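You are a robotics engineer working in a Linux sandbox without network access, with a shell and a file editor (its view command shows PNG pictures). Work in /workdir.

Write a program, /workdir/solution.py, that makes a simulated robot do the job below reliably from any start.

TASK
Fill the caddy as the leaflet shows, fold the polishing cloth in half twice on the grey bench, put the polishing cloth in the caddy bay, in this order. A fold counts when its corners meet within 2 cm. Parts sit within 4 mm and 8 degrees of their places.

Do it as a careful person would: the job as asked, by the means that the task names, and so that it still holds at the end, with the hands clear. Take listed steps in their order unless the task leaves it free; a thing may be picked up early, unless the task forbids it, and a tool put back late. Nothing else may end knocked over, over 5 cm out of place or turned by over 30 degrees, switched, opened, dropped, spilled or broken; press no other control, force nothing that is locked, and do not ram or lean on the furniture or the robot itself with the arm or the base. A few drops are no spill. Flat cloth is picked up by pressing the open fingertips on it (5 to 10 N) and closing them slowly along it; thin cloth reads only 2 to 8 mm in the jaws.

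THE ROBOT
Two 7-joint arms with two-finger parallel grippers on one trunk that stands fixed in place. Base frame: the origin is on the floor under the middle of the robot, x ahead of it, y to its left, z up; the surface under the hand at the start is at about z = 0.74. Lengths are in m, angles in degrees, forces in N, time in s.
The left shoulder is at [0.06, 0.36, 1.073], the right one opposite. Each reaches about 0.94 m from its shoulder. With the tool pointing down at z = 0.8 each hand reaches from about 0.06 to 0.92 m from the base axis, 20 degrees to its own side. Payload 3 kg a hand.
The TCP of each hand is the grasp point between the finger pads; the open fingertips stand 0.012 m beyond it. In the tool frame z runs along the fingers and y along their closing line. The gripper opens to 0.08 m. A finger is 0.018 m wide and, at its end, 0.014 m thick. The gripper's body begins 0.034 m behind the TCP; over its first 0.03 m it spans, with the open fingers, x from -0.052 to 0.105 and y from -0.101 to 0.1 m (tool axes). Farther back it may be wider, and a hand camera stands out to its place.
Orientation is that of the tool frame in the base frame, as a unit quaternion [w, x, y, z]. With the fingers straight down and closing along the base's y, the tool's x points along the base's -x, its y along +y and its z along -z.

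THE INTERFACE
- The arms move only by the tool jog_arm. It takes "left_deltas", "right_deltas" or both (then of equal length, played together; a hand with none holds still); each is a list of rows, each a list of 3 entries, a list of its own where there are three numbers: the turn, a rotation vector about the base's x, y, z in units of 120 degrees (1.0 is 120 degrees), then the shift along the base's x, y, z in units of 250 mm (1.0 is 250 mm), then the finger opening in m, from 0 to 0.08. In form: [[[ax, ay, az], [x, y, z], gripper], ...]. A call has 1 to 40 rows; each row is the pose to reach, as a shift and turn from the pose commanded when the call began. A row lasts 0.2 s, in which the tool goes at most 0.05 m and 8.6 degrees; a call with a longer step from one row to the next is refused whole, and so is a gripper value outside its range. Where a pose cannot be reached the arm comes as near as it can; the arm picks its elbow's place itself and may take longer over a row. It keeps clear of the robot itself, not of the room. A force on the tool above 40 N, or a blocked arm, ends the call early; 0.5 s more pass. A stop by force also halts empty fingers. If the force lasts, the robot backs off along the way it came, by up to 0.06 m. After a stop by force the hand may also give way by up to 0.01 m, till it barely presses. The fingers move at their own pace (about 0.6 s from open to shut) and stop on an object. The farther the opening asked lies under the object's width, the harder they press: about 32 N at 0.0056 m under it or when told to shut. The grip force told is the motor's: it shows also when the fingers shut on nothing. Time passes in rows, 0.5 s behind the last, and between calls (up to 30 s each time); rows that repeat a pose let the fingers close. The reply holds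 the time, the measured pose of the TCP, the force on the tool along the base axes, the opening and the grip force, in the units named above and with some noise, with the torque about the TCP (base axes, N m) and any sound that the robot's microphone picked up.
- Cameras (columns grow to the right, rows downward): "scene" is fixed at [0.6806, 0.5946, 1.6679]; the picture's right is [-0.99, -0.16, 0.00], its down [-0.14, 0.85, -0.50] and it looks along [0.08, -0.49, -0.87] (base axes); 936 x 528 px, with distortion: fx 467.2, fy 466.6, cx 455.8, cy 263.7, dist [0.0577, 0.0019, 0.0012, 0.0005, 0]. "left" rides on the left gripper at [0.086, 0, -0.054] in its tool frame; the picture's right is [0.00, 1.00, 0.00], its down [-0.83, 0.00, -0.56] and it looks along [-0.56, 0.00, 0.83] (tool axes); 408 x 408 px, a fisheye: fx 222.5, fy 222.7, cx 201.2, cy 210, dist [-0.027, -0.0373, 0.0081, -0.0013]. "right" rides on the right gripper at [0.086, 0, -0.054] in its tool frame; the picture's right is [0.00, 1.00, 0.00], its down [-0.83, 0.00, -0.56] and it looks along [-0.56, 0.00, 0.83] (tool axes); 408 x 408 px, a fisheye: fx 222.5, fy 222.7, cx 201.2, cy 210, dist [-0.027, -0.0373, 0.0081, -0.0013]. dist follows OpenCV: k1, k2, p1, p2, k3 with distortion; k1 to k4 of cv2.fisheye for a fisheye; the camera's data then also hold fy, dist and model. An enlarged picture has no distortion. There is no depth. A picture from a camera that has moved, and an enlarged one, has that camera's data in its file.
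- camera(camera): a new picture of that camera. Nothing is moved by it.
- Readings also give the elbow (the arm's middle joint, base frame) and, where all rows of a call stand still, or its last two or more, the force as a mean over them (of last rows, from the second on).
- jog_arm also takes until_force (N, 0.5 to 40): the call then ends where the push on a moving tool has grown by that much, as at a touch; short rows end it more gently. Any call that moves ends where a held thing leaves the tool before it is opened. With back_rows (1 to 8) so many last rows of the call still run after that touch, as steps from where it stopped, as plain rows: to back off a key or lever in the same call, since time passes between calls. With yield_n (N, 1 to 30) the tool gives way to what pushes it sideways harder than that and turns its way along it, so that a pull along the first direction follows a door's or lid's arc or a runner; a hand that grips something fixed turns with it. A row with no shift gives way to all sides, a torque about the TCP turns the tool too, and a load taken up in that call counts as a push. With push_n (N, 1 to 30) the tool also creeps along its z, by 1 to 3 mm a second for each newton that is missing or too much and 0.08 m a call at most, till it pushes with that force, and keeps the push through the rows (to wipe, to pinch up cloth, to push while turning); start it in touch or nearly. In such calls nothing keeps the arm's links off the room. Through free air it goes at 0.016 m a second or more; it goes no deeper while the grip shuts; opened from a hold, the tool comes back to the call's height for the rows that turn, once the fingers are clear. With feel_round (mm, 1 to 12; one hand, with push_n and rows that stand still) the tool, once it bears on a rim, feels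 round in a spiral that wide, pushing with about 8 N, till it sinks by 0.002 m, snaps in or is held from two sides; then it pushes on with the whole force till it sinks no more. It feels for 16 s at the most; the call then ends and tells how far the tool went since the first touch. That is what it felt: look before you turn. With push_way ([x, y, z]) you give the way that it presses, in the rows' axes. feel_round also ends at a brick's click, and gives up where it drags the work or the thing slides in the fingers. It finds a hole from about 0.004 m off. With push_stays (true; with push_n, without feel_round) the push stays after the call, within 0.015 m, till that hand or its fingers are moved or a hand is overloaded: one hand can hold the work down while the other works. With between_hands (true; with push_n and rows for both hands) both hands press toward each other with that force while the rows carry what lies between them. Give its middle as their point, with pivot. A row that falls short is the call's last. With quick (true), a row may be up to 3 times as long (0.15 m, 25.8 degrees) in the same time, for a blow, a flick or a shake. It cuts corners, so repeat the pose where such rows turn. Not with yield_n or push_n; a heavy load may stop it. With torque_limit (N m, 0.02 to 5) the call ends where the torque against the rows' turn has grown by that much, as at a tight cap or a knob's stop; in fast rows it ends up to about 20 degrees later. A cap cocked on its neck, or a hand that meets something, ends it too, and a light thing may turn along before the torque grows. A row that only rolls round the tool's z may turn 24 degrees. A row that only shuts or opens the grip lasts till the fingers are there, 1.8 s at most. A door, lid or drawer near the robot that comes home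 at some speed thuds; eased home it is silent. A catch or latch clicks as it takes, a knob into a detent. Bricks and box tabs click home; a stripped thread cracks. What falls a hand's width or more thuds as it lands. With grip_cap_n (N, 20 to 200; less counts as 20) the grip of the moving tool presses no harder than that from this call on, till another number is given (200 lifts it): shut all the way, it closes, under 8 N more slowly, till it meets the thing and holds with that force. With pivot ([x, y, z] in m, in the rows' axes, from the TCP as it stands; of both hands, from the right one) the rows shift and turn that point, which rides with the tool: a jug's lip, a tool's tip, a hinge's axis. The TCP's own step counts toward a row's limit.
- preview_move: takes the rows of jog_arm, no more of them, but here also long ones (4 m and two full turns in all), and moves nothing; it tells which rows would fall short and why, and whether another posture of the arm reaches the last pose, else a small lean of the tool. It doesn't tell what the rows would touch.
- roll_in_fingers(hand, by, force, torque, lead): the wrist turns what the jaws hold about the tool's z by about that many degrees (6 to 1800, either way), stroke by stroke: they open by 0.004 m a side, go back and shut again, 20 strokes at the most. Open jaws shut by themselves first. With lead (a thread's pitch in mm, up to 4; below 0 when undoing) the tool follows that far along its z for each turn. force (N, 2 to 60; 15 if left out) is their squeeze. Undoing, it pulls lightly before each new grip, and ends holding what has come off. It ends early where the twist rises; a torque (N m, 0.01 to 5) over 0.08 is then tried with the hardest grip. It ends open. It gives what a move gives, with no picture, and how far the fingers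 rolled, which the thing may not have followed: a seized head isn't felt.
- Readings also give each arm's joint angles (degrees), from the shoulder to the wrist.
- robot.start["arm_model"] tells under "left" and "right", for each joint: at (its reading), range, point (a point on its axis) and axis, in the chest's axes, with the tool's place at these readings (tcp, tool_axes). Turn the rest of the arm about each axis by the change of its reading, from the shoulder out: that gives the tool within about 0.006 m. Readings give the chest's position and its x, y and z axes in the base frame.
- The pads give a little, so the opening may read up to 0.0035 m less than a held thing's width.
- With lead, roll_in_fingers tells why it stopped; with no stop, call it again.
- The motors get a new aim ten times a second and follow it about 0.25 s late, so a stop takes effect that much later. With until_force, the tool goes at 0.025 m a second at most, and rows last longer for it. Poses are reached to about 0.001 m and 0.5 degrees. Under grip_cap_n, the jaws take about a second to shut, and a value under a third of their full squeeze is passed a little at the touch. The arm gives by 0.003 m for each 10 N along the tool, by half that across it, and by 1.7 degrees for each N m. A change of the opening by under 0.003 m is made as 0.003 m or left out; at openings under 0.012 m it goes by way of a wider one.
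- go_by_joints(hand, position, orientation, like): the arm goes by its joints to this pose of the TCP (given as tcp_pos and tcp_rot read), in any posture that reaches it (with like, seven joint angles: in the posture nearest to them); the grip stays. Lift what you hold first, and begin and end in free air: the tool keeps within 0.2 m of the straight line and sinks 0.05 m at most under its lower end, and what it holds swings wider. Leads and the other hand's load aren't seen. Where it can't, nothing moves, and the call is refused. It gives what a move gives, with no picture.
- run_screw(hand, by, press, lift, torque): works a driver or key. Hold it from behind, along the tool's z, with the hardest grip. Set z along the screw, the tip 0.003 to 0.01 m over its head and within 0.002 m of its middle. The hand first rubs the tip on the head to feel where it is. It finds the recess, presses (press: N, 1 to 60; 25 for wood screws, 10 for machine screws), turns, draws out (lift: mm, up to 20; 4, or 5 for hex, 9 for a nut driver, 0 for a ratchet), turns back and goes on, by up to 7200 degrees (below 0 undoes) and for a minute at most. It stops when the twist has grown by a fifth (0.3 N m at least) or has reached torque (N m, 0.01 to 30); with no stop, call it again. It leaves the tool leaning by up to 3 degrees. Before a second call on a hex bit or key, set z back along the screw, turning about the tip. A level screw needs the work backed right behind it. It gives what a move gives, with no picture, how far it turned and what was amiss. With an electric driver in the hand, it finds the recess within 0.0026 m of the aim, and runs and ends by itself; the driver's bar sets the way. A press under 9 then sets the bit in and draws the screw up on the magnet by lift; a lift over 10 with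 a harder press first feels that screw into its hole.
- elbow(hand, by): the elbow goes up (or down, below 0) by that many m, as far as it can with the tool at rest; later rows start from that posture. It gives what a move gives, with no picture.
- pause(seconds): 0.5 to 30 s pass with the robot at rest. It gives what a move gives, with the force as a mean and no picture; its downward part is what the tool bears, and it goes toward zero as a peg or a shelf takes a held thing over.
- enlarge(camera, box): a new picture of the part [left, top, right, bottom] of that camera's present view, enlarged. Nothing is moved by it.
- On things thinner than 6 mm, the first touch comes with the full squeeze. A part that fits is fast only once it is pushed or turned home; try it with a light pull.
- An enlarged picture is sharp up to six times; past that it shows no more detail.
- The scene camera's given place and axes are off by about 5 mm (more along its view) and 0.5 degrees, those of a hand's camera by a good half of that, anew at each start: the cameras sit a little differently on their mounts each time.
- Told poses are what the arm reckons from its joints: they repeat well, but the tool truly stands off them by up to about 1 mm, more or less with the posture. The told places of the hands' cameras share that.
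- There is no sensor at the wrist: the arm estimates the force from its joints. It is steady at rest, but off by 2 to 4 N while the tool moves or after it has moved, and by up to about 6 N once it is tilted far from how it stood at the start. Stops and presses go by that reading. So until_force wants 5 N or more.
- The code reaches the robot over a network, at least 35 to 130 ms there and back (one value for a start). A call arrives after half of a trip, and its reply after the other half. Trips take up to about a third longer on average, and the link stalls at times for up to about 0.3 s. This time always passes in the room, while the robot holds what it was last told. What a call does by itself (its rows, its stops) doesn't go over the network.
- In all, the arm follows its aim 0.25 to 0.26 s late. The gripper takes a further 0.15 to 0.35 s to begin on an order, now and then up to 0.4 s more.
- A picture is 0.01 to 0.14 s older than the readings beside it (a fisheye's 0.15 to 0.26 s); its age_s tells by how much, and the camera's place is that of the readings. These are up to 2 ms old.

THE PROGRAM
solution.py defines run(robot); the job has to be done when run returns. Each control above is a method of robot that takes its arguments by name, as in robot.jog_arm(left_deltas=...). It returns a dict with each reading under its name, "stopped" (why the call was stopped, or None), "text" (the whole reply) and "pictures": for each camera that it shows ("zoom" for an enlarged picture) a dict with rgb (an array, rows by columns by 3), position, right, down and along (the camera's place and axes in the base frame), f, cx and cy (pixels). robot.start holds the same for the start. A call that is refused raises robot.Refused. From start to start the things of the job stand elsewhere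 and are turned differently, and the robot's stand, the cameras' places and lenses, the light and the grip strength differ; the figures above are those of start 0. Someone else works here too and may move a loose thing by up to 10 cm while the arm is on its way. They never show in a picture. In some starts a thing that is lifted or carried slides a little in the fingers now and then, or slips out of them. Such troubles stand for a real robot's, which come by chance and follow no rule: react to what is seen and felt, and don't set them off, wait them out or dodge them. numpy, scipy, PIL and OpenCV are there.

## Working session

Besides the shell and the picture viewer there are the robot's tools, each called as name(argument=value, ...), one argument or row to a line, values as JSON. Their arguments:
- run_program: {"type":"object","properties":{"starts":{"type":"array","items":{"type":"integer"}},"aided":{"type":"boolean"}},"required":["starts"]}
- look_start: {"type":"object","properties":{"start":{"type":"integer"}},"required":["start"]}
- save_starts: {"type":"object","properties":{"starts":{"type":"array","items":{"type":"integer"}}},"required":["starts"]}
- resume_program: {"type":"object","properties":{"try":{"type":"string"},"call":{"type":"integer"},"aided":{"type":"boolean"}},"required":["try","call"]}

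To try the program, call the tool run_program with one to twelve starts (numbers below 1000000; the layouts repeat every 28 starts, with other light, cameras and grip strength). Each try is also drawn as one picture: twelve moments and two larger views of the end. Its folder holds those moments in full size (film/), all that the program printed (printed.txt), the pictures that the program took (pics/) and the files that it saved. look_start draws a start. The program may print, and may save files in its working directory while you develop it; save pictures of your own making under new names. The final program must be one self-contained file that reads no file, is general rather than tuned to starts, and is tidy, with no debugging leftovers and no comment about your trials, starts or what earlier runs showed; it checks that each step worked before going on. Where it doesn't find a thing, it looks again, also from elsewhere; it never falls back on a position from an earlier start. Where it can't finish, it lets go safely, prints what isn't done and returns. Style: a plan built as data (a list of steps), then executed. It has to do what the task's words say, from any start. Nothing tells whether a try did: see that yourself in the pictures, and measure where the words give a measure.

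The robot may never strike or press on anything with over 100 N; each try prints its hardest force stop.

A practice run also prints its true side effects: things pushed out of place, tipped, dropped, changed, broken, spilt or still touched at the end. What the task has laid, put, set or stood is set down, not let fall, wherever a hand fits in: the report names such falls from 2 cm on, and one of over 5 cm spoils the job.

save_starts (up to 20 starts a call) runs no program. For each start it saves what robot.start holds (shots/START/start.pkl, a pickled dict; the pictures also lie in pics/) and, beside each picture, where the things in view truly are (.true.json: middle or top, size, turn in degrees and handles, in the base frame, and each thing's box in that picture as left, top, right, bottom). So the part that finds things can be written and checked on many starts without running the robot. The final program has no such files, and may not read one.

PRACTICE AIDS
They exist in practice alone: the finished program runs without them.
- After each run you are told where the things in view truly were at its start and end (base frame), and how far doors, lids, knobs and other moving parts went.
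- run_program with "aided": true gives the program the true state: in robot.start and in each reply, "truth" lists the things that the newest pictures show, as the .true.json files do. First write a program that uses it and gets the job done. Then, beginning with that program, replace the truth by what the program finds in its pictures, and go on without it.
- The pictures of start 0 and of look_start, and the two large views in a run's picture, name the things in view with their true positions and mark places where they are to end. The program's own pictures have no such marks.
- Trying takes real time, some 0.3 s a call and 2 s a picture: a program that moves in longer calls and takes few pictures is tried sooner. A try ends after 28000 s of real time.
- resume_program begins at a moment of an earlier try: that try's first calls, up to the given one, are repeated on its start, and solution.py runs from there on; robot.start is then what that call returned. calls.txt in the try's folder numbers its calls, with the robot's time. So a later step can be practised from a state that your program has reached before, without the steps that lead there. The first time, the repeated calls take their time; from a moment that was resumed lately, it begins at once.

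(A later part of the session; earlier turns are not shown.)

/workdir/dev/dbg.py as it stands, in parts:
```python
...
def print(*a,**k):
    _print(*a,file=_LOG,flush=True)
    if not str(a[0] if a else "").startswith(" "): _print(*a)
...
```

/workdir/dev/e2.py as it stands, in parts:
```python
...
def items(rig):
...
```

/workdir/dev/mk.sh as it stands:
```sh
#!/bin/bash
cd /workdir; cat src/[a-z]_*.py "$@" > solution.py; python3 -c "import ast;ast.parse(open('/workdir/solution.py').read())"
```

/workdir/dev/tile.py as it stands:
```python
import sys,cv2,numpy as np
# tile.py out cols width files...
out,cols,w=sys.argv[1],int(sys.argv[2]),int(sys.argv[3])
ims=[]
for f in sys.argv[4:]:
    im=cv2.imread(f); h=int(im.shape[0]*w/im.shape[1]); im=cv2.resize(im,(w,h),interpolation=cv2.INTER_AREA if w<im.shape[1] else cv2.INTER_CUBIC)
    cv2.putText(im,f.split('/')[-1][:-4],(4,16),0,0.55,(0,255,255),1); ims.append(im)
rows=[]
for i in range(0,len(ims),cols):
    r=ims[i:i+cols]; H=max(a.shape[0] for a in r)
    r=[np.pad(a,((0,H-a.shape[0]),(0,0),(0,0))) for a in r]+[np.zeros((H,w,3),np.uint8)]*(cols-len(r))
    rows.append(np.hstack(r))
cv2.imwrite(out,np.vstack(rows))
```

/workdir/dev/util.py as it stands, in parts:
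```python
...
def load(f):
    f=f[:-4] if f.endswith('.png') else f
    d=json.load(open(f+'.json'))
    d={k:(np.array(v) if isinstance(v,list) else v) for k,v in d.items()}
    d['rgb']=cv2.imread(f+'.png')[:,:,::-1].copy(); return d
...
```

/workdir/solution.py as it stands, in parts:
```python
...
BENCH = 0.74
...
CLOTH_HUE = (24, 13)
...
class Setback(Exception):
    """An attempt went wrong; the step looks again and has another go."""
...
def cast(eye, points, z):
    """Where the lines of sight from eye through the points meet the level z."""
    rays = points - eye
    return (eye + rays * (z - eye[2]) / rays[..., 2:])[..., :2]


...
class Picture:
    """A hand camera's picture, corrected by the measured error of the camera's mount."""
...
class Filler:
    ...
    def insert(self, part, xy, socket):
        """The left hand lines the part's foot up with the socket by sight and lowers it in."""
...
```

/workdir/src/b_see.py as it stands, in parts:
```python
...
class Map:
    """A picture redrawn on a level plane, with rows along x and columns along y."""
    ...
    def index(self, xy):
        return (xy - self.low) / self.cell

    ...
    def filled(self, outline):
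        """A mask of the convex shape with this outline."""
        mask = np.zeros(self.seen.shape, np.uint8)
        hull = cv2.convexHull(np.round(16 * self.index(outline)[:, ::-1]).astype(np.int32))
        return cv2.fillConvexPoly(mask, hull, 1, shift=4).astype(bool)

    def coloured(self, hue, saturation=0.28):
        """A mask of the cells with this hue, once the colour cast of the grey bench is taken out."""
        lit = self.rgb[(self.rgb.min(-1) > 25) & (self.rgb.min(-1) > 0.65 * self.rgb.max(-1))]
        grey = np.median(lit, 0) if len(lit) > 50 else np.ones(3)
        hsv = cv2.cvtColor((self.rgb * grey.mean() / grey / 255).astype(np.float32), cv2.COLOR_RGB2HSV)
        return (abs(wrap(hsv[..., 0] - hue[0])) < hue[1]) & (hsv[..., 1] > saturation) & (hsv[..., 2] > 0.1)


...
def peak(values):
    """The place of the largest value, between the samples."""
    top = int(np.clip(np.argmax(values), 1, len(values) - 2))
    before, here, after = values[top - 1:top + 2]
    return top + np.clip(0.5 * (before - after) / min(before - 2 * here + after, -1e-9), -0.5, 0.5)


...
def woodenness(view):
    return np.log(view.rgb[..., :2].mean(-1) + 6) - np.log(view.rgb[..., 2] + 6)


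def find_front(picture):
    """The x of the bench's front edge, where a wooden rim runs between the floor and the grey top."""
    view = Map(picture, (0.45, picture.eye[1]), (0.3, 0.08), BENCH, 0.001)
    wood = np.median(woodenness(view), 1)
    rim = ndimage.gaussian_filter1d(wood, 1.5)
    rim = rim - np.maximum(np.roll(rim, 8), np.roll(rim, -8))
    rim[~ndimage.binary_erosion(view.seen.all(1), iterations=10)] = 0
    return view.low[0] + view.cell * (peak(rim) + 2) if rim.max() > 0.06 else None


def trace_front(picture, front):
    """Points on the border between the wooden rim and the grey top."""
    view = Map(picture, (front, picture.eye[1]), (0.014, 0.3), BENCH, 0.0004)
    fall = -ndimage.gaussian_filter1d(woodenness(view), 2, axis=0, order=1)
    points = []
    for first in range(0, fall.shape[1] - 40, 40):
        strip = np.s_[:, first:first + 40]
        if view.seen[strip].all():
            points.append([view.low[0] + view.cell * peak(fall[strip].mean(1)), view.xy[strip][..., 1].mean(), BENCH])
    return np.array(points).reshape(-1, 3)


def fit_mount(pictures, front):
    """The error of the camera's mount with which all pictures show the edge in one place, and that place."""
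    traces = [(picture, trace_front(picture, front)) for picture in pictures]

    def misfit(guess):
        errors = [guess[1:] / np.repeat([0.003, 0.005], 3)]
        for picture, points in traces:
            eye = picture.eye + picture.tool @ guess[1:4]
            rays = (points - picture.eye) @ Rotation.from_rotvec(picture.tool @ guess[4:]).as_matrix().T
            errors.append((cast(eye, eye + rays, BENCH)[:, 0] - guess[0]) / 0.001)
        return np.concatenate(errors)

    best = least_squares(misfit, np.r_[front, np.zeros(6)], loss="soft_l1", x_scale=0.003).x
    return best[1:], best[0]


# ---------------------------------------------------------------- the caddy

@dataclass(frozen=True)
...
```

```bash
cd /workdir; for e in 5 6 7 17 19 29 33; do echo "#### e$e"; cat dev/e$e.py; done; ls runs/009_start17 runs/009_start17/pics | head -50; cat runs/009_start17/printed.txt | cut -c1-220 | tail -40
```

```text
#### e5

def run(robot):
    rig = Rig(robot); rig.truth = robot.start["truth"]
    oc = show_cloth(rig); print(rig.pose)
    rig.move(left=Pose([0.66,0.08,0.80],0)); rig.zoom("left",[130,130,280,280])
    rig.move(left=Pose([0.66,0.08,0.80],-120)); rig.zoom("left",[130,130,280,280])
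    rig.move(left=Pose([0.45,0.3,0.9],0),right=Pose([0.65,-0.18,0.80],0)); rig.zoom("right",[130,130,280,280])
    rig.move(right=Pose([0.65,-0.18,0.80],120)); rig.zoom("right",[130,130,280,280])
    rig.move(right=Pose([0.56,-0.05,0.92],180,(30,0))); rig.look("right")
#### e6

def run(robot):
    rig = Rig(robot); rig.truth = robot.start["truth"]
    oc = show_cloth(rig); a,b=oc[0,:2],oc[1,:2]
    e=unit(a-b); f=np.array([e[1],-e[0]]); fa=angle_of(f)
    L=Pose(at(a-e*0.012+f*0.018,Z0+0.012),fa-90,grip=0.02)
    R=Pose(at(b+e*0.012+f*0.010,Z0+0.012),fa+90,grip=0.03)
    pinch2(rig,dict(left=L,right=R)); close_up(rig); show_cloth(rig)
    L,R=L.but(grip=0),R.but(grip=0)
    def both(d,z): return L.shifted(at(f*d,z)),R.shifted(at(f*d,z))
    def go(pts,**k):
        P=[both(*p) for p in pts]; rig.move(left=[p[0] for p in P],right=[p[1] for p in P],**k)
    go([(0.01,0.03)],step=0.02); close_up(rig); show_cloth(rig)
    go([(0.06,0.09),(0.14,0.13),(0.2,0.08),(0.255,0.02),(0.26,0.008)],step=0.02); close_up(rig); show_cloth(rig)
    rig.move(left=rig.pose["left"].but(grip=0.03),right=rig.pose["right"].but(grip=0.03)); close_up(rig); show_cloth(rig)
    rig.move(left=rig.pose["left"].up(0.04),right=rig.pose["right"].up(0.04),step=0.02); close_up(rig); show_cloth(rig)
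    rig.move(right=Pose([0.45,-0.4,0.95]),left=Pose([0.58,-0.05,0.92],0,(-30,0))); rig.look("left"); zoom_on(rig,[0.6,-0.04,0.74],[0.1,0.17,0.01]); show_cloth(rig)
#### e7

def run(robot):
    rig = Rig(robot); rig.truth = robot.start["truth"]
    oc = show_cloth(rig); a,b=oc[0,:2],oc[1,:2]
    e=unit(a-b); f=np.array([e[1],-e[0]]); fa=angle_of(f)
    L=Pose(at(a-e*0.012+f*0.010,Z0+0.012),fa-90,grip=0.034)
    R=Pose(at(b+e*0.012+f*0.010,Z0+0.012),fa+90,grip=0.034)
    pinch2(rig,dict(left=L,right=R)); close_up(rig); show_cloth(rig)
    w=np.linalg.norm(L.p-R.p); print(w); y=-0.05; front=0.338
    def both(x,z): return Pose([x,y+w/2,z],-90,grip=0),Pose([x,y-w/2,z],90,grip=0)
    def go(pts,**k):
        P=[both(*p) for p in pts]; rig.move(left=[p[0] for p in P],right=[p[1] for p in P],**k)
    rig.move(left=L.but(grip=0).up(0.03),right=R.but(grip=0).up(0.03)); close_up(rig); show_cloth(rig)
    go([(0.46,0.95),(0.40,1.06),(front,1.06)],step=0.03); show_cloth(rig); zoom_on(rig,[0.4,-0.04,0.9],[0.1,0.17,0.17]); show_cloth(rig)
    go([(front+0.01,1.02),(front+0.17,0.87),(front+0.28,0.80)],step=0.02); rig.look("left"); rig.look("right"); oc=show_cloth(rig)
    A,B=oc[3,:2],oc[2,:2]; xe=(A[0]+B[0])/2
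    go([(xe+0.19,0.86),(xe+0.13,0.87),(xe+0.07,0.81)],step=0.02);  rig.look("left"); rig.look("right"); oc=show_cloth(rig)
    A,B=oc[3,:2],oc[2,:2]; e=unit(A-B); f=np.array([e[1],-e[0]]); fa=angle_of(f); m=(A+B)/2+f*0.018
    rig.move(left=Pose(at(m+e*w/2,Z0+0.018),fa-90,grip=0),right=Pose(at(m-e*w/2,Z0+0.018),fa+90,grip=0),step=0.015); close_up(rig); show_cloth(rig)
    rig.move(left=rig.pose["left"].but(grip=0.03),right=rig.pose["right"].but(grip=0.03)); close_up(rig); show_cloth(rig)
    rig.move(left=rig.pose["left"].up(0.04),right=rig.pose["right"].up(0.04),step=0.02); close_up(rig); show_cloth(rig)
    rig.move(right=Pose([0.45,-0.4,0.95]),left=Pose([0.45,-0.05,0.92],0,(-30,0))); rig.look("left"); zoom_on(rig,[0.45,-0.04,0.74],[0.1,0.17,0.01]); show_cloth(rig)
#### e17

def run(robot):
    rig = Rig(robot); rig.truth = robot.start["truth"]; front=0.338; y=-0.05
    oc=truth(rig); rig.move(right=Pose([0.45,-0.3,0.9],45))
    a,b=(oc[0,:2]+oc[3,:2])/2,(oc[1,:2]+oc[2,:2])/2; e=unit(a-b); f=np.array([e[1],-e[0]]); fa=angle_of(f)
    P=pair(at(a-e*0.02,Z0+0.014),at(b+e*0.02,Z0+0.014),fa,0.044); w=np.linalg.norm(a-b)-0.04
    pinch2(rig,P); close_up(rig); truth(rig)
    if min(rig.last[h+"_grip_width"] for h in SHOULDER)<0.001: return
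    rig.move(**{h:p.but(grip=0).up(0.04) for h,p in P.items()},step=0.02)
    carry(rig,[(front+0.19,0.90)],w,y,step=0.02); close_up(rig); gaps(truth(rig))
    carry(rig,[(front+0.19,0.885),(front+0.11,0.80),(front+0.06,0.762)],w,y,step=0.02); close_up(rig); gaps(truth(rig))
    rig.move(**{h:rig.pose[h].but(grip=0.03) for h in SHOULDER}); close_up(rig); gaps(truth(rig))
    park(rig); oc=top_view(rig,front+0.10,y); gaps(oc)
    rig.move(right=Pose([0.42,-0.42,0.95],45))
    m=(oc[0,:2]+oc[3,:2]+oc[1,:2]+oc[2,:2])/4; e=unit(oc[0,:2]+oc[3,:2]-oc[1,:2]-oc[2,:2]); f=np.array([e[1],-e[0]]); fa=angle_of(f)
    L=Pose(at(m-f*0.072,Z0+0.015),fa,grip=0.05)
    pinch2(rig,dict(left=L)); close_up(rig,["left"]); gaps(truth(rig))
    L=L.but(grip=0)
    rig.move(left=L.up(0.15),step=0.02); zoom_on(rig,[0.45,-0.05,0.83],[0.1,0.1,0.1]); rig.look("left"); gaps(truth(rig))
    rig.move(left=[L.up(0.13),L.shifted(at(e*0.08,0.045)),L.shifted(at(e*0.13,0.01))],step=0.02); rig.look("left"); gaps(truth(rig))
    rig.move(left=rig.pose["left"].but(grip=0.03)); park(rig); gaps(top_view(rig,front+0.10,y+0.06));  zoom_on(rig,[0.45,0.02,0.74],[0.1,0.1,0.01])
#### e19

def run(robot):
    rig = Rig(robot); rig.truth = robot.start["truth"]; front=0.338; y=-0.05
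    oc=truth(rig)
    m=oc[:,:2].mean(0); e=unit(oc[0,:2]+oc[3,:2]-oc[1,:2]-oc[2,:2]); f=np.array([e[1],-e[0]]); fa=angle_of(f)
    L=Pose(at(m+f*0.068,Z0+0.015),fa,grip=0.05)
    pinch3(rig,dict(left=L)); close_up(rig,["left"]); gaps(truth(rig))
    L=L.but(grip=0)
    rig.move(left=L.up(0.15),step=0.02); zoom_on(rig,[0.47,-0.05,0.83],[0.1,0.1,0.1]); rig.look("left"); gaps(truth(rig))
    def P(x,z,l=0): return Pose([x,y,z],-90,(l,0),0)
    rig.move(left=[P(front-0.03,0.90),P(front-0.03,0.785)],step=0.03); rig.look("left"); gaps(truth(rig))
    rig.move(left=[P(front,0.77),P(front+0.07,0.766),P(front+0.16,0.766),P(front+0.19,0.772,-25)],step=0.02); rig.look("left"); gaps(truth(rig))
    rig.move(left=rig.pose["left"].but(grip=0.014)); rig.move(left=rig.pose["left"].shifted([0.025,0,0.008]),step=0.01)
    rig.move(left=[rig.pose["left"].up(0.05),Pose([front+0.1,y,0.87],0,(-30,0))]); rig.zoom("left",[70,50,330,310]); oc=truth(rig); gaps(oc); spread(oc)
    park(rig); zoom_on(rig,[front+0.11,y,0.74],[0.1,0.1,0.01])
#### e29

def run(robot):
    rig = Rig(robot); rig.truth = robot.start["truth"]; front=0.338
    oc=truth(rig); y=-0.051; near=0.466
    L=Pose([0.54,y,Z0+0.022],-90,grip=0.08)
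    rig.move(left=[L.up(0.05),L]); rig.play({"left":[L]*4},push_n=5)
    rig.move(left=rig.pose["left"].shifted([front-0.028-near,0,0]),step=0.02,push_n=5); gaps(truth(rig))
    rig.move(left=[rig.pose["left"].up(0.08)]); rig.look("left")
    scoop(rig,"left",front,y+0.01,35); close_up(rig,["left"]); gaps(truth(rig))
    def P(x,h,l): return Pose([front+x,y+0.01,Z0+h],-90,(l,0),0)
    rig.move(left=[P(0.0,0.08,25),P(0.05,0.17,0)],step=0.025); rig.look("left"); gaps(truth(rig))
    bay=np.array([0.509,0.359]); t=-heading(-89)
    def Q(s,h,l): return Pose(at(bay+t*s,Z0+h),1,-t*l,0)
    rig.move(left=[Q(-0.16,0.17,0),Q(-0.135,0.14,0)],step=0.025); rig.look("left"); gaps(truth(rig))
    rig.move(left=[Q(-0.06,0.11,15),Q(0.02,0.06,25)],step=0.02); rig.look("left"); gaps(truth(rig))
    rig.move(left=[Q(0.06,0.036,25)],step=0.015); rig.look("left"); gaps(truth(rig))
    rig.move(left=rig.pose["left"].but(grip=0.022)); close_up(rig,["left"]); gaps(truth(rig))
    rig.move(left=[rig.pose["left"].shifted(at(t*0.012,0.025)),rig.pose["left"].shifted(at(t*0.015,0.06))],step=0.01); rig.look("left"); gaps(truth(rig))
    oc=top_view(rig,bay[0]-0.05,bay[1],"left"); gaps(oc); spread(oc)
#### e33

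def run(robot):
    rig = Rig(robot); rig.truth = robot.start["truth"]; front=0.338
    rig.move(left=Pose([0.45,0.4,0.95]))
    c=np.array([0.545,0.01])
    rig.move(right=Pose([c[0]-0.03,c[1],0.87],0,(-30,0))); rig.zoom("right",[90,80,310,300]); truth(rig)
    for yaw in (0,90,170,-70):
        rig.move(right=Pose(at(c+heading(yaw)*0.06,0.84),yaw)); rig.zoom("right",[70,50,330,310])
    print(rig.thing("polishing cloth"))
runs/009_start17:
calls.txt
film
film.png
pics
printed.txt
solution.py

runs/009_start17/pics:
104_scene.json
104_scene.png
106_scene.json
106_scene.png
108_scene.json
108_scene.png
110_scene.json
110_scene.png
112_scene.json
112_scene.png
115_scene.json
115_scene.png
116_left.json
116_left.png
 CLOTH {'centre': [0.542, -0.035, 0.98], 'top_z': 1.102, 'own_corners': [[0.517, 0.104, 0.831], [0.519, -0.157, 0.85], [0.544, -0.191, 1.087], [0.552, 0.089, 1.076]], 'lies_open': 0.12} sides [0.262 0.241 0.28  0.248]
{'left': Pose([0.5492, 0.0841, 1.0966], -45.3, [-0.3, -0.0], 0.000), 'right': Pose([0.5512, -0.1826, 1.0997], 45.0, [0.1, 0.0], 0.000)}
  t=174.1 real 8.8 rows 8  l [0.3405, 0.0817, 1.0593] F[2.3, -1.1, -0.7] w0.0025 g22.9 | r [0.3399, -0.1819, 1.0597] F[1.0, 1.1, -0.1] w0.0018 g22.7  
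 CLOTH {'centre': [0.324, -0.034, 0.94], 'top_z': 1.063, 'own_corners': [[0.282, 0.109, 0.796], [0.299, -0.161, 0.809], [0.332, -0.189, 1.047], [0.343, 0.086, 1.039]], 'lies_open': 0.2} sides [0.271 0.242 0.275 0.252]
  t=177.3 real 12.9 rows 13  l [0.5004, 0.0814, 0.87] F[-0.1, 0.0, 1.6] w0.0025 g23.0 | r [0.4996, -0.1811, 0.8702] F[0.5, -0.1, -1.2] w0.0018 g23.2  
 CLOTH {'centre': [0.468, -0.033, 0.784], 'top_z': 0.873, 'own_corners': [[0.358, 0.107, 0.741], [0.397, -0.171, 0.741], [0.493, -0.189, 0.857], [0.504, 0.086, 0.85]], 'lies_open': 0.46} sides [0.281 0.152 0.275 0.183]
  t=179.6 real 8.5 rows 8  l [0.6205, 0.0814, 0.7807] F[1.8, -2.4, -1.2] w0.0025 g22.8 | r [0.6199, -0.181, 0.7806] F[-0.1, 1.2, 0.6] w0.0018 g22.7  
 CLOTH {'centre': [0.518, -0.034, 0.748], 'top_z': 0.783, 'own_corners': [[0.366, 0.109, 0.741], [0.395, -0.174, 0.741], [0.613, -0.19, 0.767], [0.624, 0.086, 0.76]], 'lies_open': 0.83} sides [0.284 0.22  0.276 0.26 ]
  t=180.8 real 4.7 rows 3  l [0.6603, 0.0809, 0.7564] F[0.6, -0.9, 0.2] w0.0025 g23.1 | r [0.6601, -0.1816, 0.7572] F[0.1, 1.9, -1.7] w0.0018 g23.0  
 CLOTH {'centre': [0.548, -0.039, 0.743], 'top_z': 0.76, 'own_corners': [[0.391, 0.102, 0.741], [0.42, -0.183, 0.741], [0.653, -0.19, 0.744], [0.665, 0.088, 0.741]], 'lies_open': 0.89} sides [0.286 0.233 0.278 0.274]
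  t=182.1 real 4.0 rows 1  l [0.6603, 0.0816, 0.7566] F[1.0, 0.0, 0.6] w0.0355 g0.0 | r [0.6599, -0.1816, 0.757] F[0.2, 1.1, -1.9] w0.0348 g0.1  
 CLOTH {'centre': [0.548, -0.039, 0.743], 'top_z': 0.76, 'own_corners': [[0.391, 0.102, 0.741], [0.42, -0.183, 0.741], [0.653, -0.19, 0.744], [0.665, 0.088, 0.741]], 'lies_open': 0.89} sides [0.286 0.233 0.278 0.274]
  t=186.0 real 5.0 rows 13  l [0.5006, -0.0473, 0.9494] F[1.8, -0.8, -0.3] w0.08 g0.0 | r [0.4501, -0.4013, 0.9501] F[0.9, -0.8, -1.0] w0.08 g0.1  
 CLOTH {'centre': [0.547, -0.039, 0.742], 'top_z': 0.758, 'own_corners': [[0.391, 0.102, 0.741], [0.42, -0.183, 0.741], [0.656, -0.185, 0.742], [0.677, 0.091, 0.741]], 'lies_open': 0.9} sides [0.286 0.236 0.277 0.286]
```

```bash
cd /workdir; for r in 007 008 009 010 011 012 013 014 015 016 017 019 020 021 022 023 025 032 034 036 037 038 039 040 041; do echo $r $(ls runs/${r}_start17/pics/*.png | grep -v /000_ | tail -4 | xargs -n1 basename); done; python3 -c "
import json;print(json.load(open('runs/021_start17/pics/'+sorted(__import__('os').listdir('runs/021_start17/pics'))[-2])))"
```

```text
007 058_right.png 066_left.png 071_left.png 078_scene.png
008 096_zoom.png 098_scene.png 100_scene.png 102_scene.png
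009 110_scene.png 112_scene.png 115_scene.png 116_left.png
010 124_zoom.png 126_zoom.png 128_zoom.png 131_right.png
011 138_zoom.png 141_left.png 142_scene.png 143_zoom.png
012 147_zoom.png 148_zoom.png 150_left.png 151_zoom.png
013 149_zoom.png 150_zoom.png 153_left.png 154_zoom.png
014 120_left.png 128_left.png 129_scene.png 130_zoom.png
015 138_zoom.png 139_zoom.png 143_scene.png 146_scene.png
016 146_zoom.png 147_zoom.png 150_left.png 151_zoom.png
017 170_zoom.png 172_zoom.png 173_scene.png 174_zoom.png
019 087_zoom.png 089_zoom.png 092_zoom.png 095_zoom.png
020 114_zoom.png 116_zoom.png 117_zoom.png 120_zoom.png
021 150_zoom.png 152_zoom.png 153_zoom.png 156_zoom.png
022 188_left.png 190_left.png 194_zoom.png 195_zoom.png
023 182_zoom.png 185_zoom.png 187_scene.png 188_zoom.png
025 191_zoom.png 196_zoom.png
032 211_left.png 214_zoom.png 216_left.png 218_zoom.png
034 214_left.png 216_zoom.png 218_left.png 220_zoom.png
036 244_left.png 246_zoom.png 248_left.png 250_zoom.png
037 245_left.png 247_zoom.png 249_left.png 251_zoom.png
038 244_left.png 246_zoom.png 248_left.png 250_zoom.png
039 222_zoom.png 227_zoom.png 233_zoom.png
040 084_zoom.png 087_zoom.png 089_zoom.png 093_zoom.png
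041 090_zoom.png 092_zoom.png 094_zoom.png 096_zoom.png
{'position': [0.4407, -0.0516, 1.0177], 'right': [0.0011, 1.0, 0.006], 'down': [0.9976, -0.0015, 0.0703], 'along': [0.0703, 0.006, -0.9975], 'f': 157.2, 'cx': 193.2, 'cy': 217.6, 'age_s': 0.152}
```

```bash
cd /workdir; python3 dev/tile.py out/a.png 4 400 runs/009_start17/pics/116_left.png runs/040_start17/pics/084_zoom.png runs/041_start17/pics/090_zoom.png runs/041_start17/pics/094_zoom.png runs/019_start17/pics/095_zoom.png runs/020_start17/pics/120_zoom.png runs/015_start17/pics/146_scene.png runs/021_start17/pics/156_zoom.png runs/023_start17/pics/185_zoom.png runs/025_start17/pics/196_zoom.png runs/034_start17/pics/220_zoom.png runs/038_start17/pics/250_zoom.png
```

```text
(no output)
```

View /workdir/out/a.png

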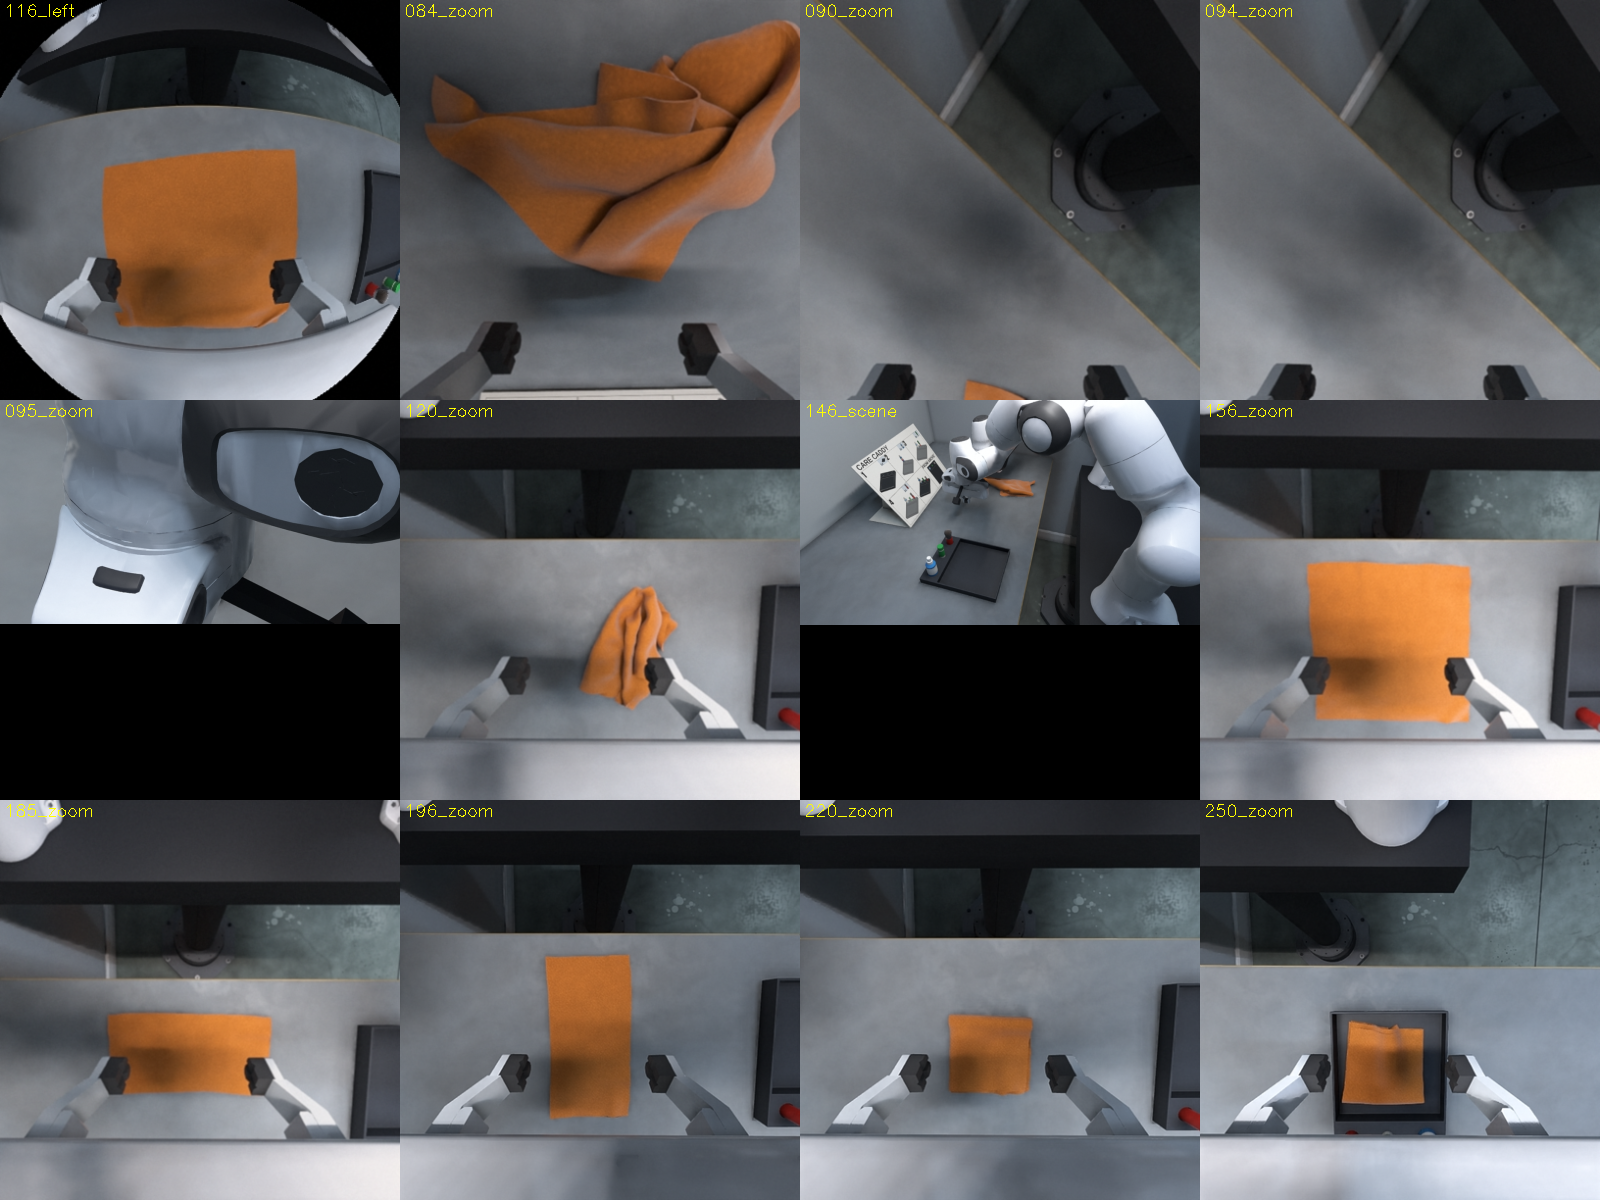

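```bash
cd /workdir; grep -E "^ (EL|SWING)" runs/045_start5/log.txt | head -34 | cut -c1-150; python3 -c "
import pickle;s=pickle.load(open('shots/17/start.pkl','rb'));print(s['arm_model']['right']['range'],s['arm_model']['left']['range'])"; cat dev/v2.py | head -40
```

```text
 EL [ 0.56 -0.31  1.01] 0 [4.9, -2.9, 1.2, 131.6, 0.1, 51.2, 6.0] ey -0.3529 sw 0.1 
 EL [ 0.53 -0.32  1.01] 0 [4.4, -7.8, 0.6, 138.1, 0.2, 49.6, 4.9] ey -0.3562 sw 0.1 
 EL [ 0.5  -0.33  1.  ] 0 [3.8, -12.8, 0.0, 144.3, 0.0, 48.4, 3.9] ey -0.359 sw -0.0 
 EL [ 0.55 -0.28  1.  ] -15 [4.5, -3.7, 5.6, 135.8, -4.9, 45.4, 28.7] ey -0.3469 sw 0.4 
 EL [ 0.61 -0.23  0.99] -30 [7.3, 6.0, 8.0, 125.0, -12.9, 45.3, 54.0] ey -0.3341 sw -0.9 
 EL [ 0.66 -0.18  0.99] -45 [12.7, 16.1, 6.9, 112.1, -20.1, 47.7, 77.5] ey -0.314 sw -2.0 
 EL [ 0.68 -0.19  0.95] -26 [7.8, 22.6, 9.8, 107.5, -16.3, 46.9, 53.5] ey -0.319 sw -3.8 
 EL [ 0.71 -0.2   0.92] -7 [2.6, 29.9, 13.4, 101.8, -14.4, 47.5, 30.6] ey -0.33 sw -6.7 
 EL [ 0.73 -0.21  0.88] 12 [-2.1, 38.1, 17.3, 94.0, -13.8, 50.0, 8.3] ey -0.345 sw -10.6 
 EL [ 0.69 -0.14  0.88] 19 [1.4, 34.0, 19.6, 102.5, -15.3, 42.7, 9.6] ey -0.327 sw -10.8 
 EL [ 0.65 -0.07  0.88] 26 [5.7, 31.9, 21.6, 107.8, -17.2, 36.8, 11.2] ey -0.3071 sw -11.2 
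 EL [0.61 0.   0.88] 33 [11.8, 31.1, 22.1, 110.3, -21.1, 32.2, 14.3] ey -0.2832 sw -11.2 
 EL [ 0.57 -0.11  0.92] 22 [1.0, 14.7, 24.7, 127.5, -9.6, 32.9, 10.5] ey -0.323 sw -6.1 
 EL [ 0.54 -0.22  0.96] 11 [-6.1, -1.0, 22.1, 138.6, 2.4, 39.2, 3.4] ey -0.3371 sw 0.4 
 EL [ 0.5  -0.33  1.  ] 0 [-14.4, -13.5, 18.2, 144.3, 5.7, 48.7, -0.4] ey -0.3361 sw 4.5 
 EL [ 0.47 -0.29  0.96] 7 [-10.9, -13.0, 20.5, 150.6, 6.9, 41.9, -2.4] ey -0.332 sw 4.7 
 EL [ 0.45 -0.26  0.92] 13 [-7.4, -10.5, 23.5, 155.4, 7.3, 34.6, -3.4] ey -0.3299 sw 4.2 
 EL [ 0.42 -0.22  0.88] 20 [-4.5, -5.5, 27.0, 158.7, 5.5, 26.5, -2.4] ey -0.326 sw 2.5 
 EL [ 0.4  -0.15  0.88] 30 [0.9, -3.3, 32.0, 156.0, 3.7, 27.0, -0.3] ey -0.3148 sw 1.7 
 EL [ 0.38 -0.07  0.88] 40 [5.4, 1.3, 36.3, 150.9, -1.8, 28.3, 3.2] ey -0.304 sw -0.8 
 EL [0.36 0.   0.88] 50 [10.9, 8.3, 38.3, 143.3, -10.3, 31.0, 8.0] ey -0.2891 sw -5.1 
 EL [ 0.42 -0.09  0.88] 37 [3.0, 4.8, 32.5, 146.9, -4.6, 29.2, 2.7] ey -0.311 sw -2.6 
 EL [ 0.49 -0.19  0.88] 23 [-3.5, 6.0, 24.9, 144.9, -5.2, 30.0, 2.5] ey -0.3318 sw -2.5 
 EL [ 0.55 -0.28  0.88] 10 [-9.1, 10.6, 17.8, 138.1, -5.8, 32.0, 3.0] ey -0.3568 sw -3.2 
 EL [ 0.55 -0.25  0.88] 37 [-9.8, 11.5, 21.4, 137.1, -7.9, 32.6, -18.8] ey -0.3539 sw -4.2 
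 EL [ 0.55 -0.23  0.88] 63 [-14.2, 13.3, 28.6, 135.6, -11.2, 33.4, -40.2] ey -0.3571 sw -6.3 
 EL [ 0.55 -0.2   0.88] 90 [-15.4, 14.8, 32.6, 134.3, -14.3, 33.8, -62.0] ey -0.356 sw -7.9 
 EL [ 0.55 -0.2   0.88] 60 [-10.6, 14.1, 27.8, 134.5, -11.8, 33.4, -33.5] ey -0.3491 sw -6.5 
 EL [ 0.55 -0.2   0.88] 30 [-5.9, 13.6, 23.3, 134.3, -9.6, 33.5, -4.8] ey -0.3431 sw -5.4 
 EL [ 0.55 -0.2   0.88] 0 [-1.4, 13.2, 19.0, 134.5, -7.6, 33.2, 23.6] ey -0.337 sw -4.3 
 EL [ 0.53 -0.24  0.92] 0 [-5.3, 3.6, 19.0, 139.7, -1.6, 36.8, 14.9] ey -0.342 sw -1.2 
 EL [ 0.52 -0.29  0.96] 0 [-7.4, -5.4, 16.6, 142.8, 2.6, 42.3, 7.1] ey -0.3429 sw 1.6 
 EL [ 0.5  -0.33  1.  ] 0 [-9.1, -13.3, 12.8, 144.3, 4.2, 48.6, 0.6] ey -0.3431 sw 3.1 
 SWING 20 [-53. -23.  56. 143.  24.  52. -14.] -> [-49.7, -21.2, 52.9, 143.6, 22.3, 51.5, -13.2] 17.9 2.0 [0.4995, -0.3303, 1.0003]
[[-164.0, 164.0], [-99.0, 99.0], [-164.0, 164.0], [6.0, 174.0], [-164.0, 164.0], [-33.0, 179.0], [-209.0, 119.0]] [[-164.0, 164.0], [-99.0, 99.0], [-164.0, 164.0], [6.0, 174.0], [-164.0, 164.0], [-33.0, 179.0], [-209.0, 119.0]]
import sys,pickle,json,time; sys.path.insert(0,'/workdir')
from solution import *
d=pickle.load(open('shots/0/start.pkl','rb')); lens=d['pictures']['left']
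AX=np.array([[0, 1, 0], [-0.827, 0, -0.562], [-0.562, 0, 0.827]])
def pic(pose,m=np.zeros(6)):
    return Picture({**lens,**dict(zip(("right","down","along"),AX@pose.axes.T),position=pose.p+pose.axes@CAMERA_IN_TOOL)},pose.axes,m)
def moved(p,pts,m):
    eye=p.eye+p.tool@m[:3]; rays=Rotation.from_rotvec(p.tool@m[3:]).apply(pts-p.eye); return cast(eye,eye+rays,BENCH)
def evaluate(views):
    J=[];nz=[]
    H=np.diag([1]+[1/0.003**2]*3+[1/0.005**2]*3)
    for a,z,yaw,pitch in views:
        P=Pose.pitched([a,0,z],yaw,pitch); p=pic(P); pts=np.array([[0,y,BENCH] for y in np.arange(-0.3,0.3,0.016)]); pts=pts[p.shows(pts)]
        if len(pts)<3: print('none',a,z,yaw,pitch); continue
        J=np.column_stack([-np.ones(len(pts))]+[(moved(p,pts,np.eye(6)[k]*1e-5)-pts[:,:2])[:,0]/1e-5 for k in range(6)])
        y=pts[:,1]-p.eye[1]; C=0.0005**2*(np.eye(len(pts))+1)+0.0015**2*np.outer(y,y)
        H+=J.T@np.linalg.solve(C,J)
    S=np.linalg.inv(H); out=[]
    for dist,yaw,pitch in ((0.36,0,-15),(0.2,0,0)):
        p=pic(viewpoint('left',[0.5,0.2,BENCH],dist,yaw,pitch)); 
        for q in ([0.5,0.2],[0.64,0.34] if dist>.3 else [0.55,0.25]):
            pts=at([q],BENCH); G=np.array([(moved(p,pts,np.eye(6)[k]*1e-5)-pts[:,:2])[0]/1e-5 for k in range(6)]).T
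            out.append(np.sqrt(np.diag(G@S[1:,1:]@G.T)))
    return (np.sqrt(np.diag(S))*1000).round(1),(np.array(out)*1000).round(1).tolist()
print(evaluate([]))
print(evaluate([(0.08,1.02,0,-15),(0.08,0.87,0,-15),(0.0,0.87,0,0),(0.0,0.87,-90,-10),(0.12,0.87,-90,-10),(0.05,1.02,-90,-10),(0.05,0.87,-150,0)]))
print(evaluate([(0.08,1.02,0,-15),(0.1,0.87,0,-20),(0.0,0.87,0,0),(-0.03,0.87,-90,-10),(0.14,0.87,-90,-10),(0.05,1.02,-90,-10)]))
print(evaluate([(0.08,1.05,0,-15),(0.1,0.87,0,-20),(0.0,0.87,-90,-10),(0.14,0.87,-90,-10),(0.05,1.05,-90,-10),(0.02,0.87,-180,0)]))
print(evaluate([(0.08,1.05,0,-15),(0.1,0.87,0,-20),(0.0,0.87,-90,-10),(0.14,0.87,-90,-10),(0.02,0.87,-180,0)]))
print(evaluate([(0.08,1.05,0,-15),(0.1,0.87,0,-20),(0.0,0.87,-60,-10),(0.14,0.87,-100,-10),(0.0,1.0,-120,0),(0.02,0.87,-180,0)]))
print(evaluate([(0.08,1.05,0,-15),(0.06,0.87,40,-15),(0.0,0.87,-60,-10),(0.14,0.87,-100,-10),(0.0,1.0,-120,0),(0.02,0.87,-180,0)]))
```

```bash
cd /workdir; python3 - <<'E'
import re
s=open('src/b_see.py').read()
a=s.index("def find_front(picture):"); b=s.index("# ---------------------------------------------------------------- the caddy")
new='''def find_front(picture):
    """The x of the bench's front edge, where a wooden rim runs between the floor and the grey top."""
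    view = Map(picture, (0.45, picture.eye[1]), (0.3, 0.16), BENCH, 0.001)
    cloth = ndimage.binary_dilation(ndimage.binary_opening(view.coloured(CLOTH_HUE), iterations=5), iterations=14)
    wood = np.ma.median(np.ma.array(woodenness(view), mask=cloth | ~view.seen), 1)
    rim = ndimage.gaussian_filter1d(wood.filled(0), 1.5)
    rim = rim - np.maximum(np.roll(rim, 8), np.roll(rim, -8))
    rim[~ndimage.binary_erosion((view.seen & ~cloth).mean(1) > 0.5, iterations=10)] = 0
    return view.low[0] + view.cell * (peak(rim) + 2) if rim.max() > 0.06 else None


def trace_front(picture, front, window):
    """Points on the border between the wooden rim and the grey top."""
    view = Map(picture, (front, picture.eye[1]), (window, 0.3), BENCH, 0.0004)
    fall = -ndimage.gaussian_filter1d(woodenness(view), 2, axis=0, order=1)
    points = []
    for first in range(0, fall.shape[1] - 40, 40):
        strip = np.s_[:, first:first + 40]
        if view.seen[strip].all():
            points.append([view.low[0] + view.cell * peak(fall[strip].mean(1)), view.xy[strip][..., 1].mean(), BENCH])
    return np.array(points).reshape(-1, 3)


def fit_mount(pictures, front):
    """The error of the camera's mount with which all pictures show the edge in one place, and that place."""
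    def misfit(guess):
        errors = [guess[1:] / np.repeat([0.003, 0.005], 3)]
        for picture, points in zip(pictures, traces):
            eye = picture.eye + picture.tool @ guess[1:4]
            rays = (points - picture.eye) @ Rotation.from_rotvec(picture.tool @ guess[4:]).as_matrix().T
            errors.append((cast(eye, eye + rays, BENCH)[:, 0] - guess[0]) / 0.001)
        return np.concatenate(errors)

    traces = [trace_front(picture, front, 0.03) for picture in pictures]
    fit = least_squares(misfit, np.r_[front, np.zeros(6)], loss="cauchy", x_scale=0.003)
    if min(map(len, traces)) < 3 or np.percentile(abs(fit.fun), 75) > 1.5:
        raise Setback("the views of the bench's edge do not agree")
    return fit.x[1:], fit.x[0]


'''
open('src/b_see.py','w').write(s[:a]+new+s[b:])
E
dev/mk.sh; python3 - <<'E'
import sys,pickle,glob; sys.path.insert(0,'/workdir')
from solution import *
for f in sorted(glob.glob('/workdir/runs/043_*/views.pkl')):
    v=pickle.load(open(f,'rb')); print(f,type(v),len(v), type(v[0]) if isinstance(v,list) else v.keys())
    print([ (type(x),len(x)) for x in v][:3])
E
ls runs/044_start15/pics | head -30; grep ">" runs/044_start15/log.txt | head -5
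```

```text
000_left.json
000_left.png
000_right.json
000_right.png
000_scene.json
000_scene.png
003_right.json
003_right.png
006_right.json
006_right.png
008_right.json
008_right.png
011_right.json
011_right.png
013_right.json
013_right.png
016_right.json
016_right.png
021_left.json
021_left.png
023_left.json
023_left.png
026_left.json
026_left.png
029_left.json
029_left.png
031_left.json
031_left.png
036_right.json
036_right.pngTraceback (most recent call last):
  File "<stdin>", line 4, in <module>
AttributeError: 'tuple' object has no attribute 'keys'
grep: runs/044_start15/log.txt: No such file or directory
```

```bash
cd /workdir; ls runs/044_start15 runs/044_start7; cat > dev/pics.py <<'E'
import sys,json,glob,pickle; sys.path.insert(0,'/workdir')
from solution import *
CAM=np.array([[0, 1, 0], [-0.827, 0, -0.562], [-0.562, 0, 0.827]])
def load(f,mount=np.zeros(6),tool=None):
    f=f[:-4] if f.endswith('.png') else f
    d={k:(np.array(v) if isinstance(v,list) else v) for k,v in json.load(open(f+'.json')).items()}
    d['rgb']=cv2.imread(f+'.png')[:,:,::-1].copy()
    if tool is None: tool=np.array([d['right'],d['down'],d['along']]).T@CAM
    return Picture(d,tool,mount)
E
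python3 - <<'E'
import sys; sys.path.insert(0,'/workdir/dev')
from pics import *
for r in ('044_start0','044_start7','044_start15','044_start22'):
    fs=sorted(glob.glob(f'/workdir/runs/{r}/pics/*.png'))[3:]
    R=[f for f in fs if 'right' in f]; L=[f for f in fs if 'left' in f]
    fr=find_front(load(R[0])); print(r,fr,[f.split('/')[-1][:3] for f in R[:7]])
    if r=='044_start7': continue
    for P in (R[1:6],L[:5]):
        try:
            m,f=fit_mount([load(p) for p in P],fr); print('  ',(m*1000).round(1),round(f,4))
        except Setback as e: print('  ',e)
E
```

```text
runs/044_start15:
calls.txt
film
film.png
pics
printed.txt
solution.py

runs/044_start7:
calls.txt
film
film.png
pics
printed.txt
solution.py
044_start0 None ['003', '006', '008', '011', '013', '016', '036']Traceback (most recent call last):
  File "<stdin>", line 10, in <module>
  File "/workdir/solution.py", line 304, in fit_mount
    fit = least_squares(misfit, np.r_[front, np.zeros(6)], loss="cauchy", x_scale=0.003)
    return func(*args, **kwargs)
    raise ValueError("Initial guess is outside of provided bounds")
ValueError: Initial guess is outside of provided bounds
```

```bash
cd /workdir; python3 - <<'E'
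import sys; sys.path.insert(0,'/workdir/dev')
from pics import *
ims=[]
for r in ('044_start0','044_start7','044_start15','044_start22'):
    p=load(f'/workdir/runs/{r}/pics/003_right.png')
    view = Map(p, (0.45, p.eye[1]), (0.3, 0.16), BENCH, 0.001)
    cloth = ndimage.binary_dilation(ndimage.binary_opening(view.coloured(CLOTH_HUE), iterations=5), iterations=14)
    im=view.rgb.copy(); im[cloth]*=0.5; im[~view.seen]*=0.3; ims.append(im[...,::-1]); print(r,find_front(p),p.eye)
cv2.imwrite('out/a.png',np.hstack(ims).astype(np.uint8))
E
```

```text
044_start0 None [ 0.38   -0.05    1.0946]
044_start7 0.3286114424467087 [ 0.3787 -0.0494  1.094 ]
044_start15 0.520331734418869 [ 0.3804 -0.0492  1.0943]
044_start22 0.2772096186876297 [ 0.3798 -0.0511  1.0947]
```

View /workdir/out/a.png

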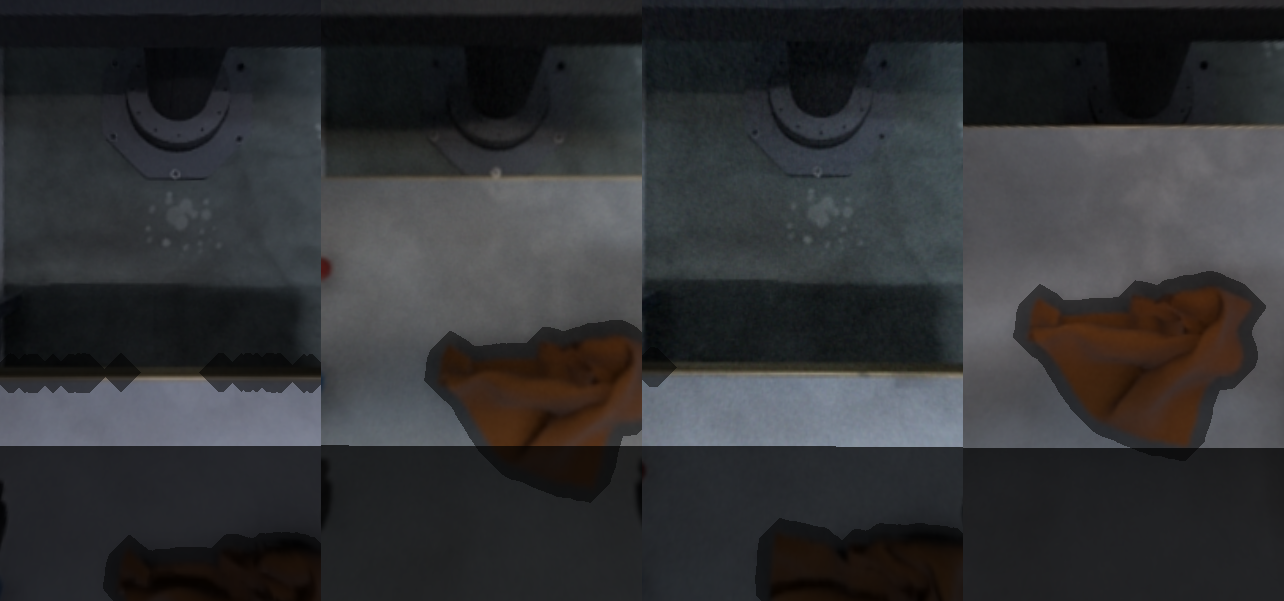

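```bash
cd /workdir; sed -i 's/ndimage.binary_opening(view.coloured(CLOTH_HUE), iterations=5), iterations=14)/ndimage.binary_opening(view.coloured(CLOTH_HUE), iterations=12), iterations=16)/' src/b_see.py; dev/mk.sh; python3 - <<'E'
import sys; sys.path.insert(0,'/workdir/dev')
from pics import *
for r in ('044_start0','044_start7','044_start15','044_start22'):
    fs=sorted(glob.glob(f'/workdir/runs/{r}/pics/*.png'))[3:]
    R=[f for f in fs if 'right' in f]; L=[f for f in fs if 'left' in f]
    fr=find_front(load(R[0])); print(r,fr,[f.split('/')[-1][:3] for f in R[:7]])
    for P in (R[1:6],L[:5]):
        try:
            m,f=fit_mount([load(p) for p in P],fr); print('  ',(m*1000).round(1),round(f,4))
        except Setback as e: print('  ',e)
    p=load(R[0]); view = Map(p, (0.45, p.eye[1]), (0.3, 0.16), BENCH, 0.001)
    hsv=cv2.cvtColor(view.rgb/255,cv2.COLOR_RGB2HSV); m=view.coloured(CLOTH_HUE); big=ndimage.binary_opening(m,iterations=12)
    print('   cloth',np.percentile(hsv[big&view.seen],[2,50,98],axis=0).round(2).tolist() if (big&view.seen).any() else None,'wood',np.percentile(hsv[m&~ndimage.binary_dilation(big,iterations=30)],[2,50,98],axis=0).round(2).tolist())
E
```

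```text
044_start0 0.524834269285202 ['003', '006', '008', '011', '013', '016', '036']
   [ 1.8 -2.  -3.6  0.6 -1.4  1. ] 0.5317
   [ 3.3  1.8 -4.8 -4.7  0.1  7.4] 0.5319
   cloth None wood [[31.66, 0.16, 0.12], [39.74, 0.28, 0.16], [48.22, 0.38, 0.45]]
044_start7 0.3286114424467087 ['003', '006', '008', '011', '013', '016', '036']
   the views of the bench's edge do not agree
   the views of the bench's edge do not agreeTraceback (most recent call last):
  File "<stdin>", line 13, in <module>
    return _quantile_unchecked(
        a, q, axis, out, overwrite_input, method, keepdims, weights)
    return _ureduce(a,
                    func=_quantile_ureduce_func,
    ...<5 lines>...
                    overwrite_input=overwrite_input,
                    method=method)
    r = func(a, **kwargs)
    result = _quantile(arr,
                       quantiles=q,
    ...<2 lines>...
                       out=out,
                       weights=wgt)
    slices_having_nans = np.isnan(arr[-1, ...])
                                  ~~~^^^^^^^^^
IndexError: index -1 is out of bounds for axis 0 with size 0
```

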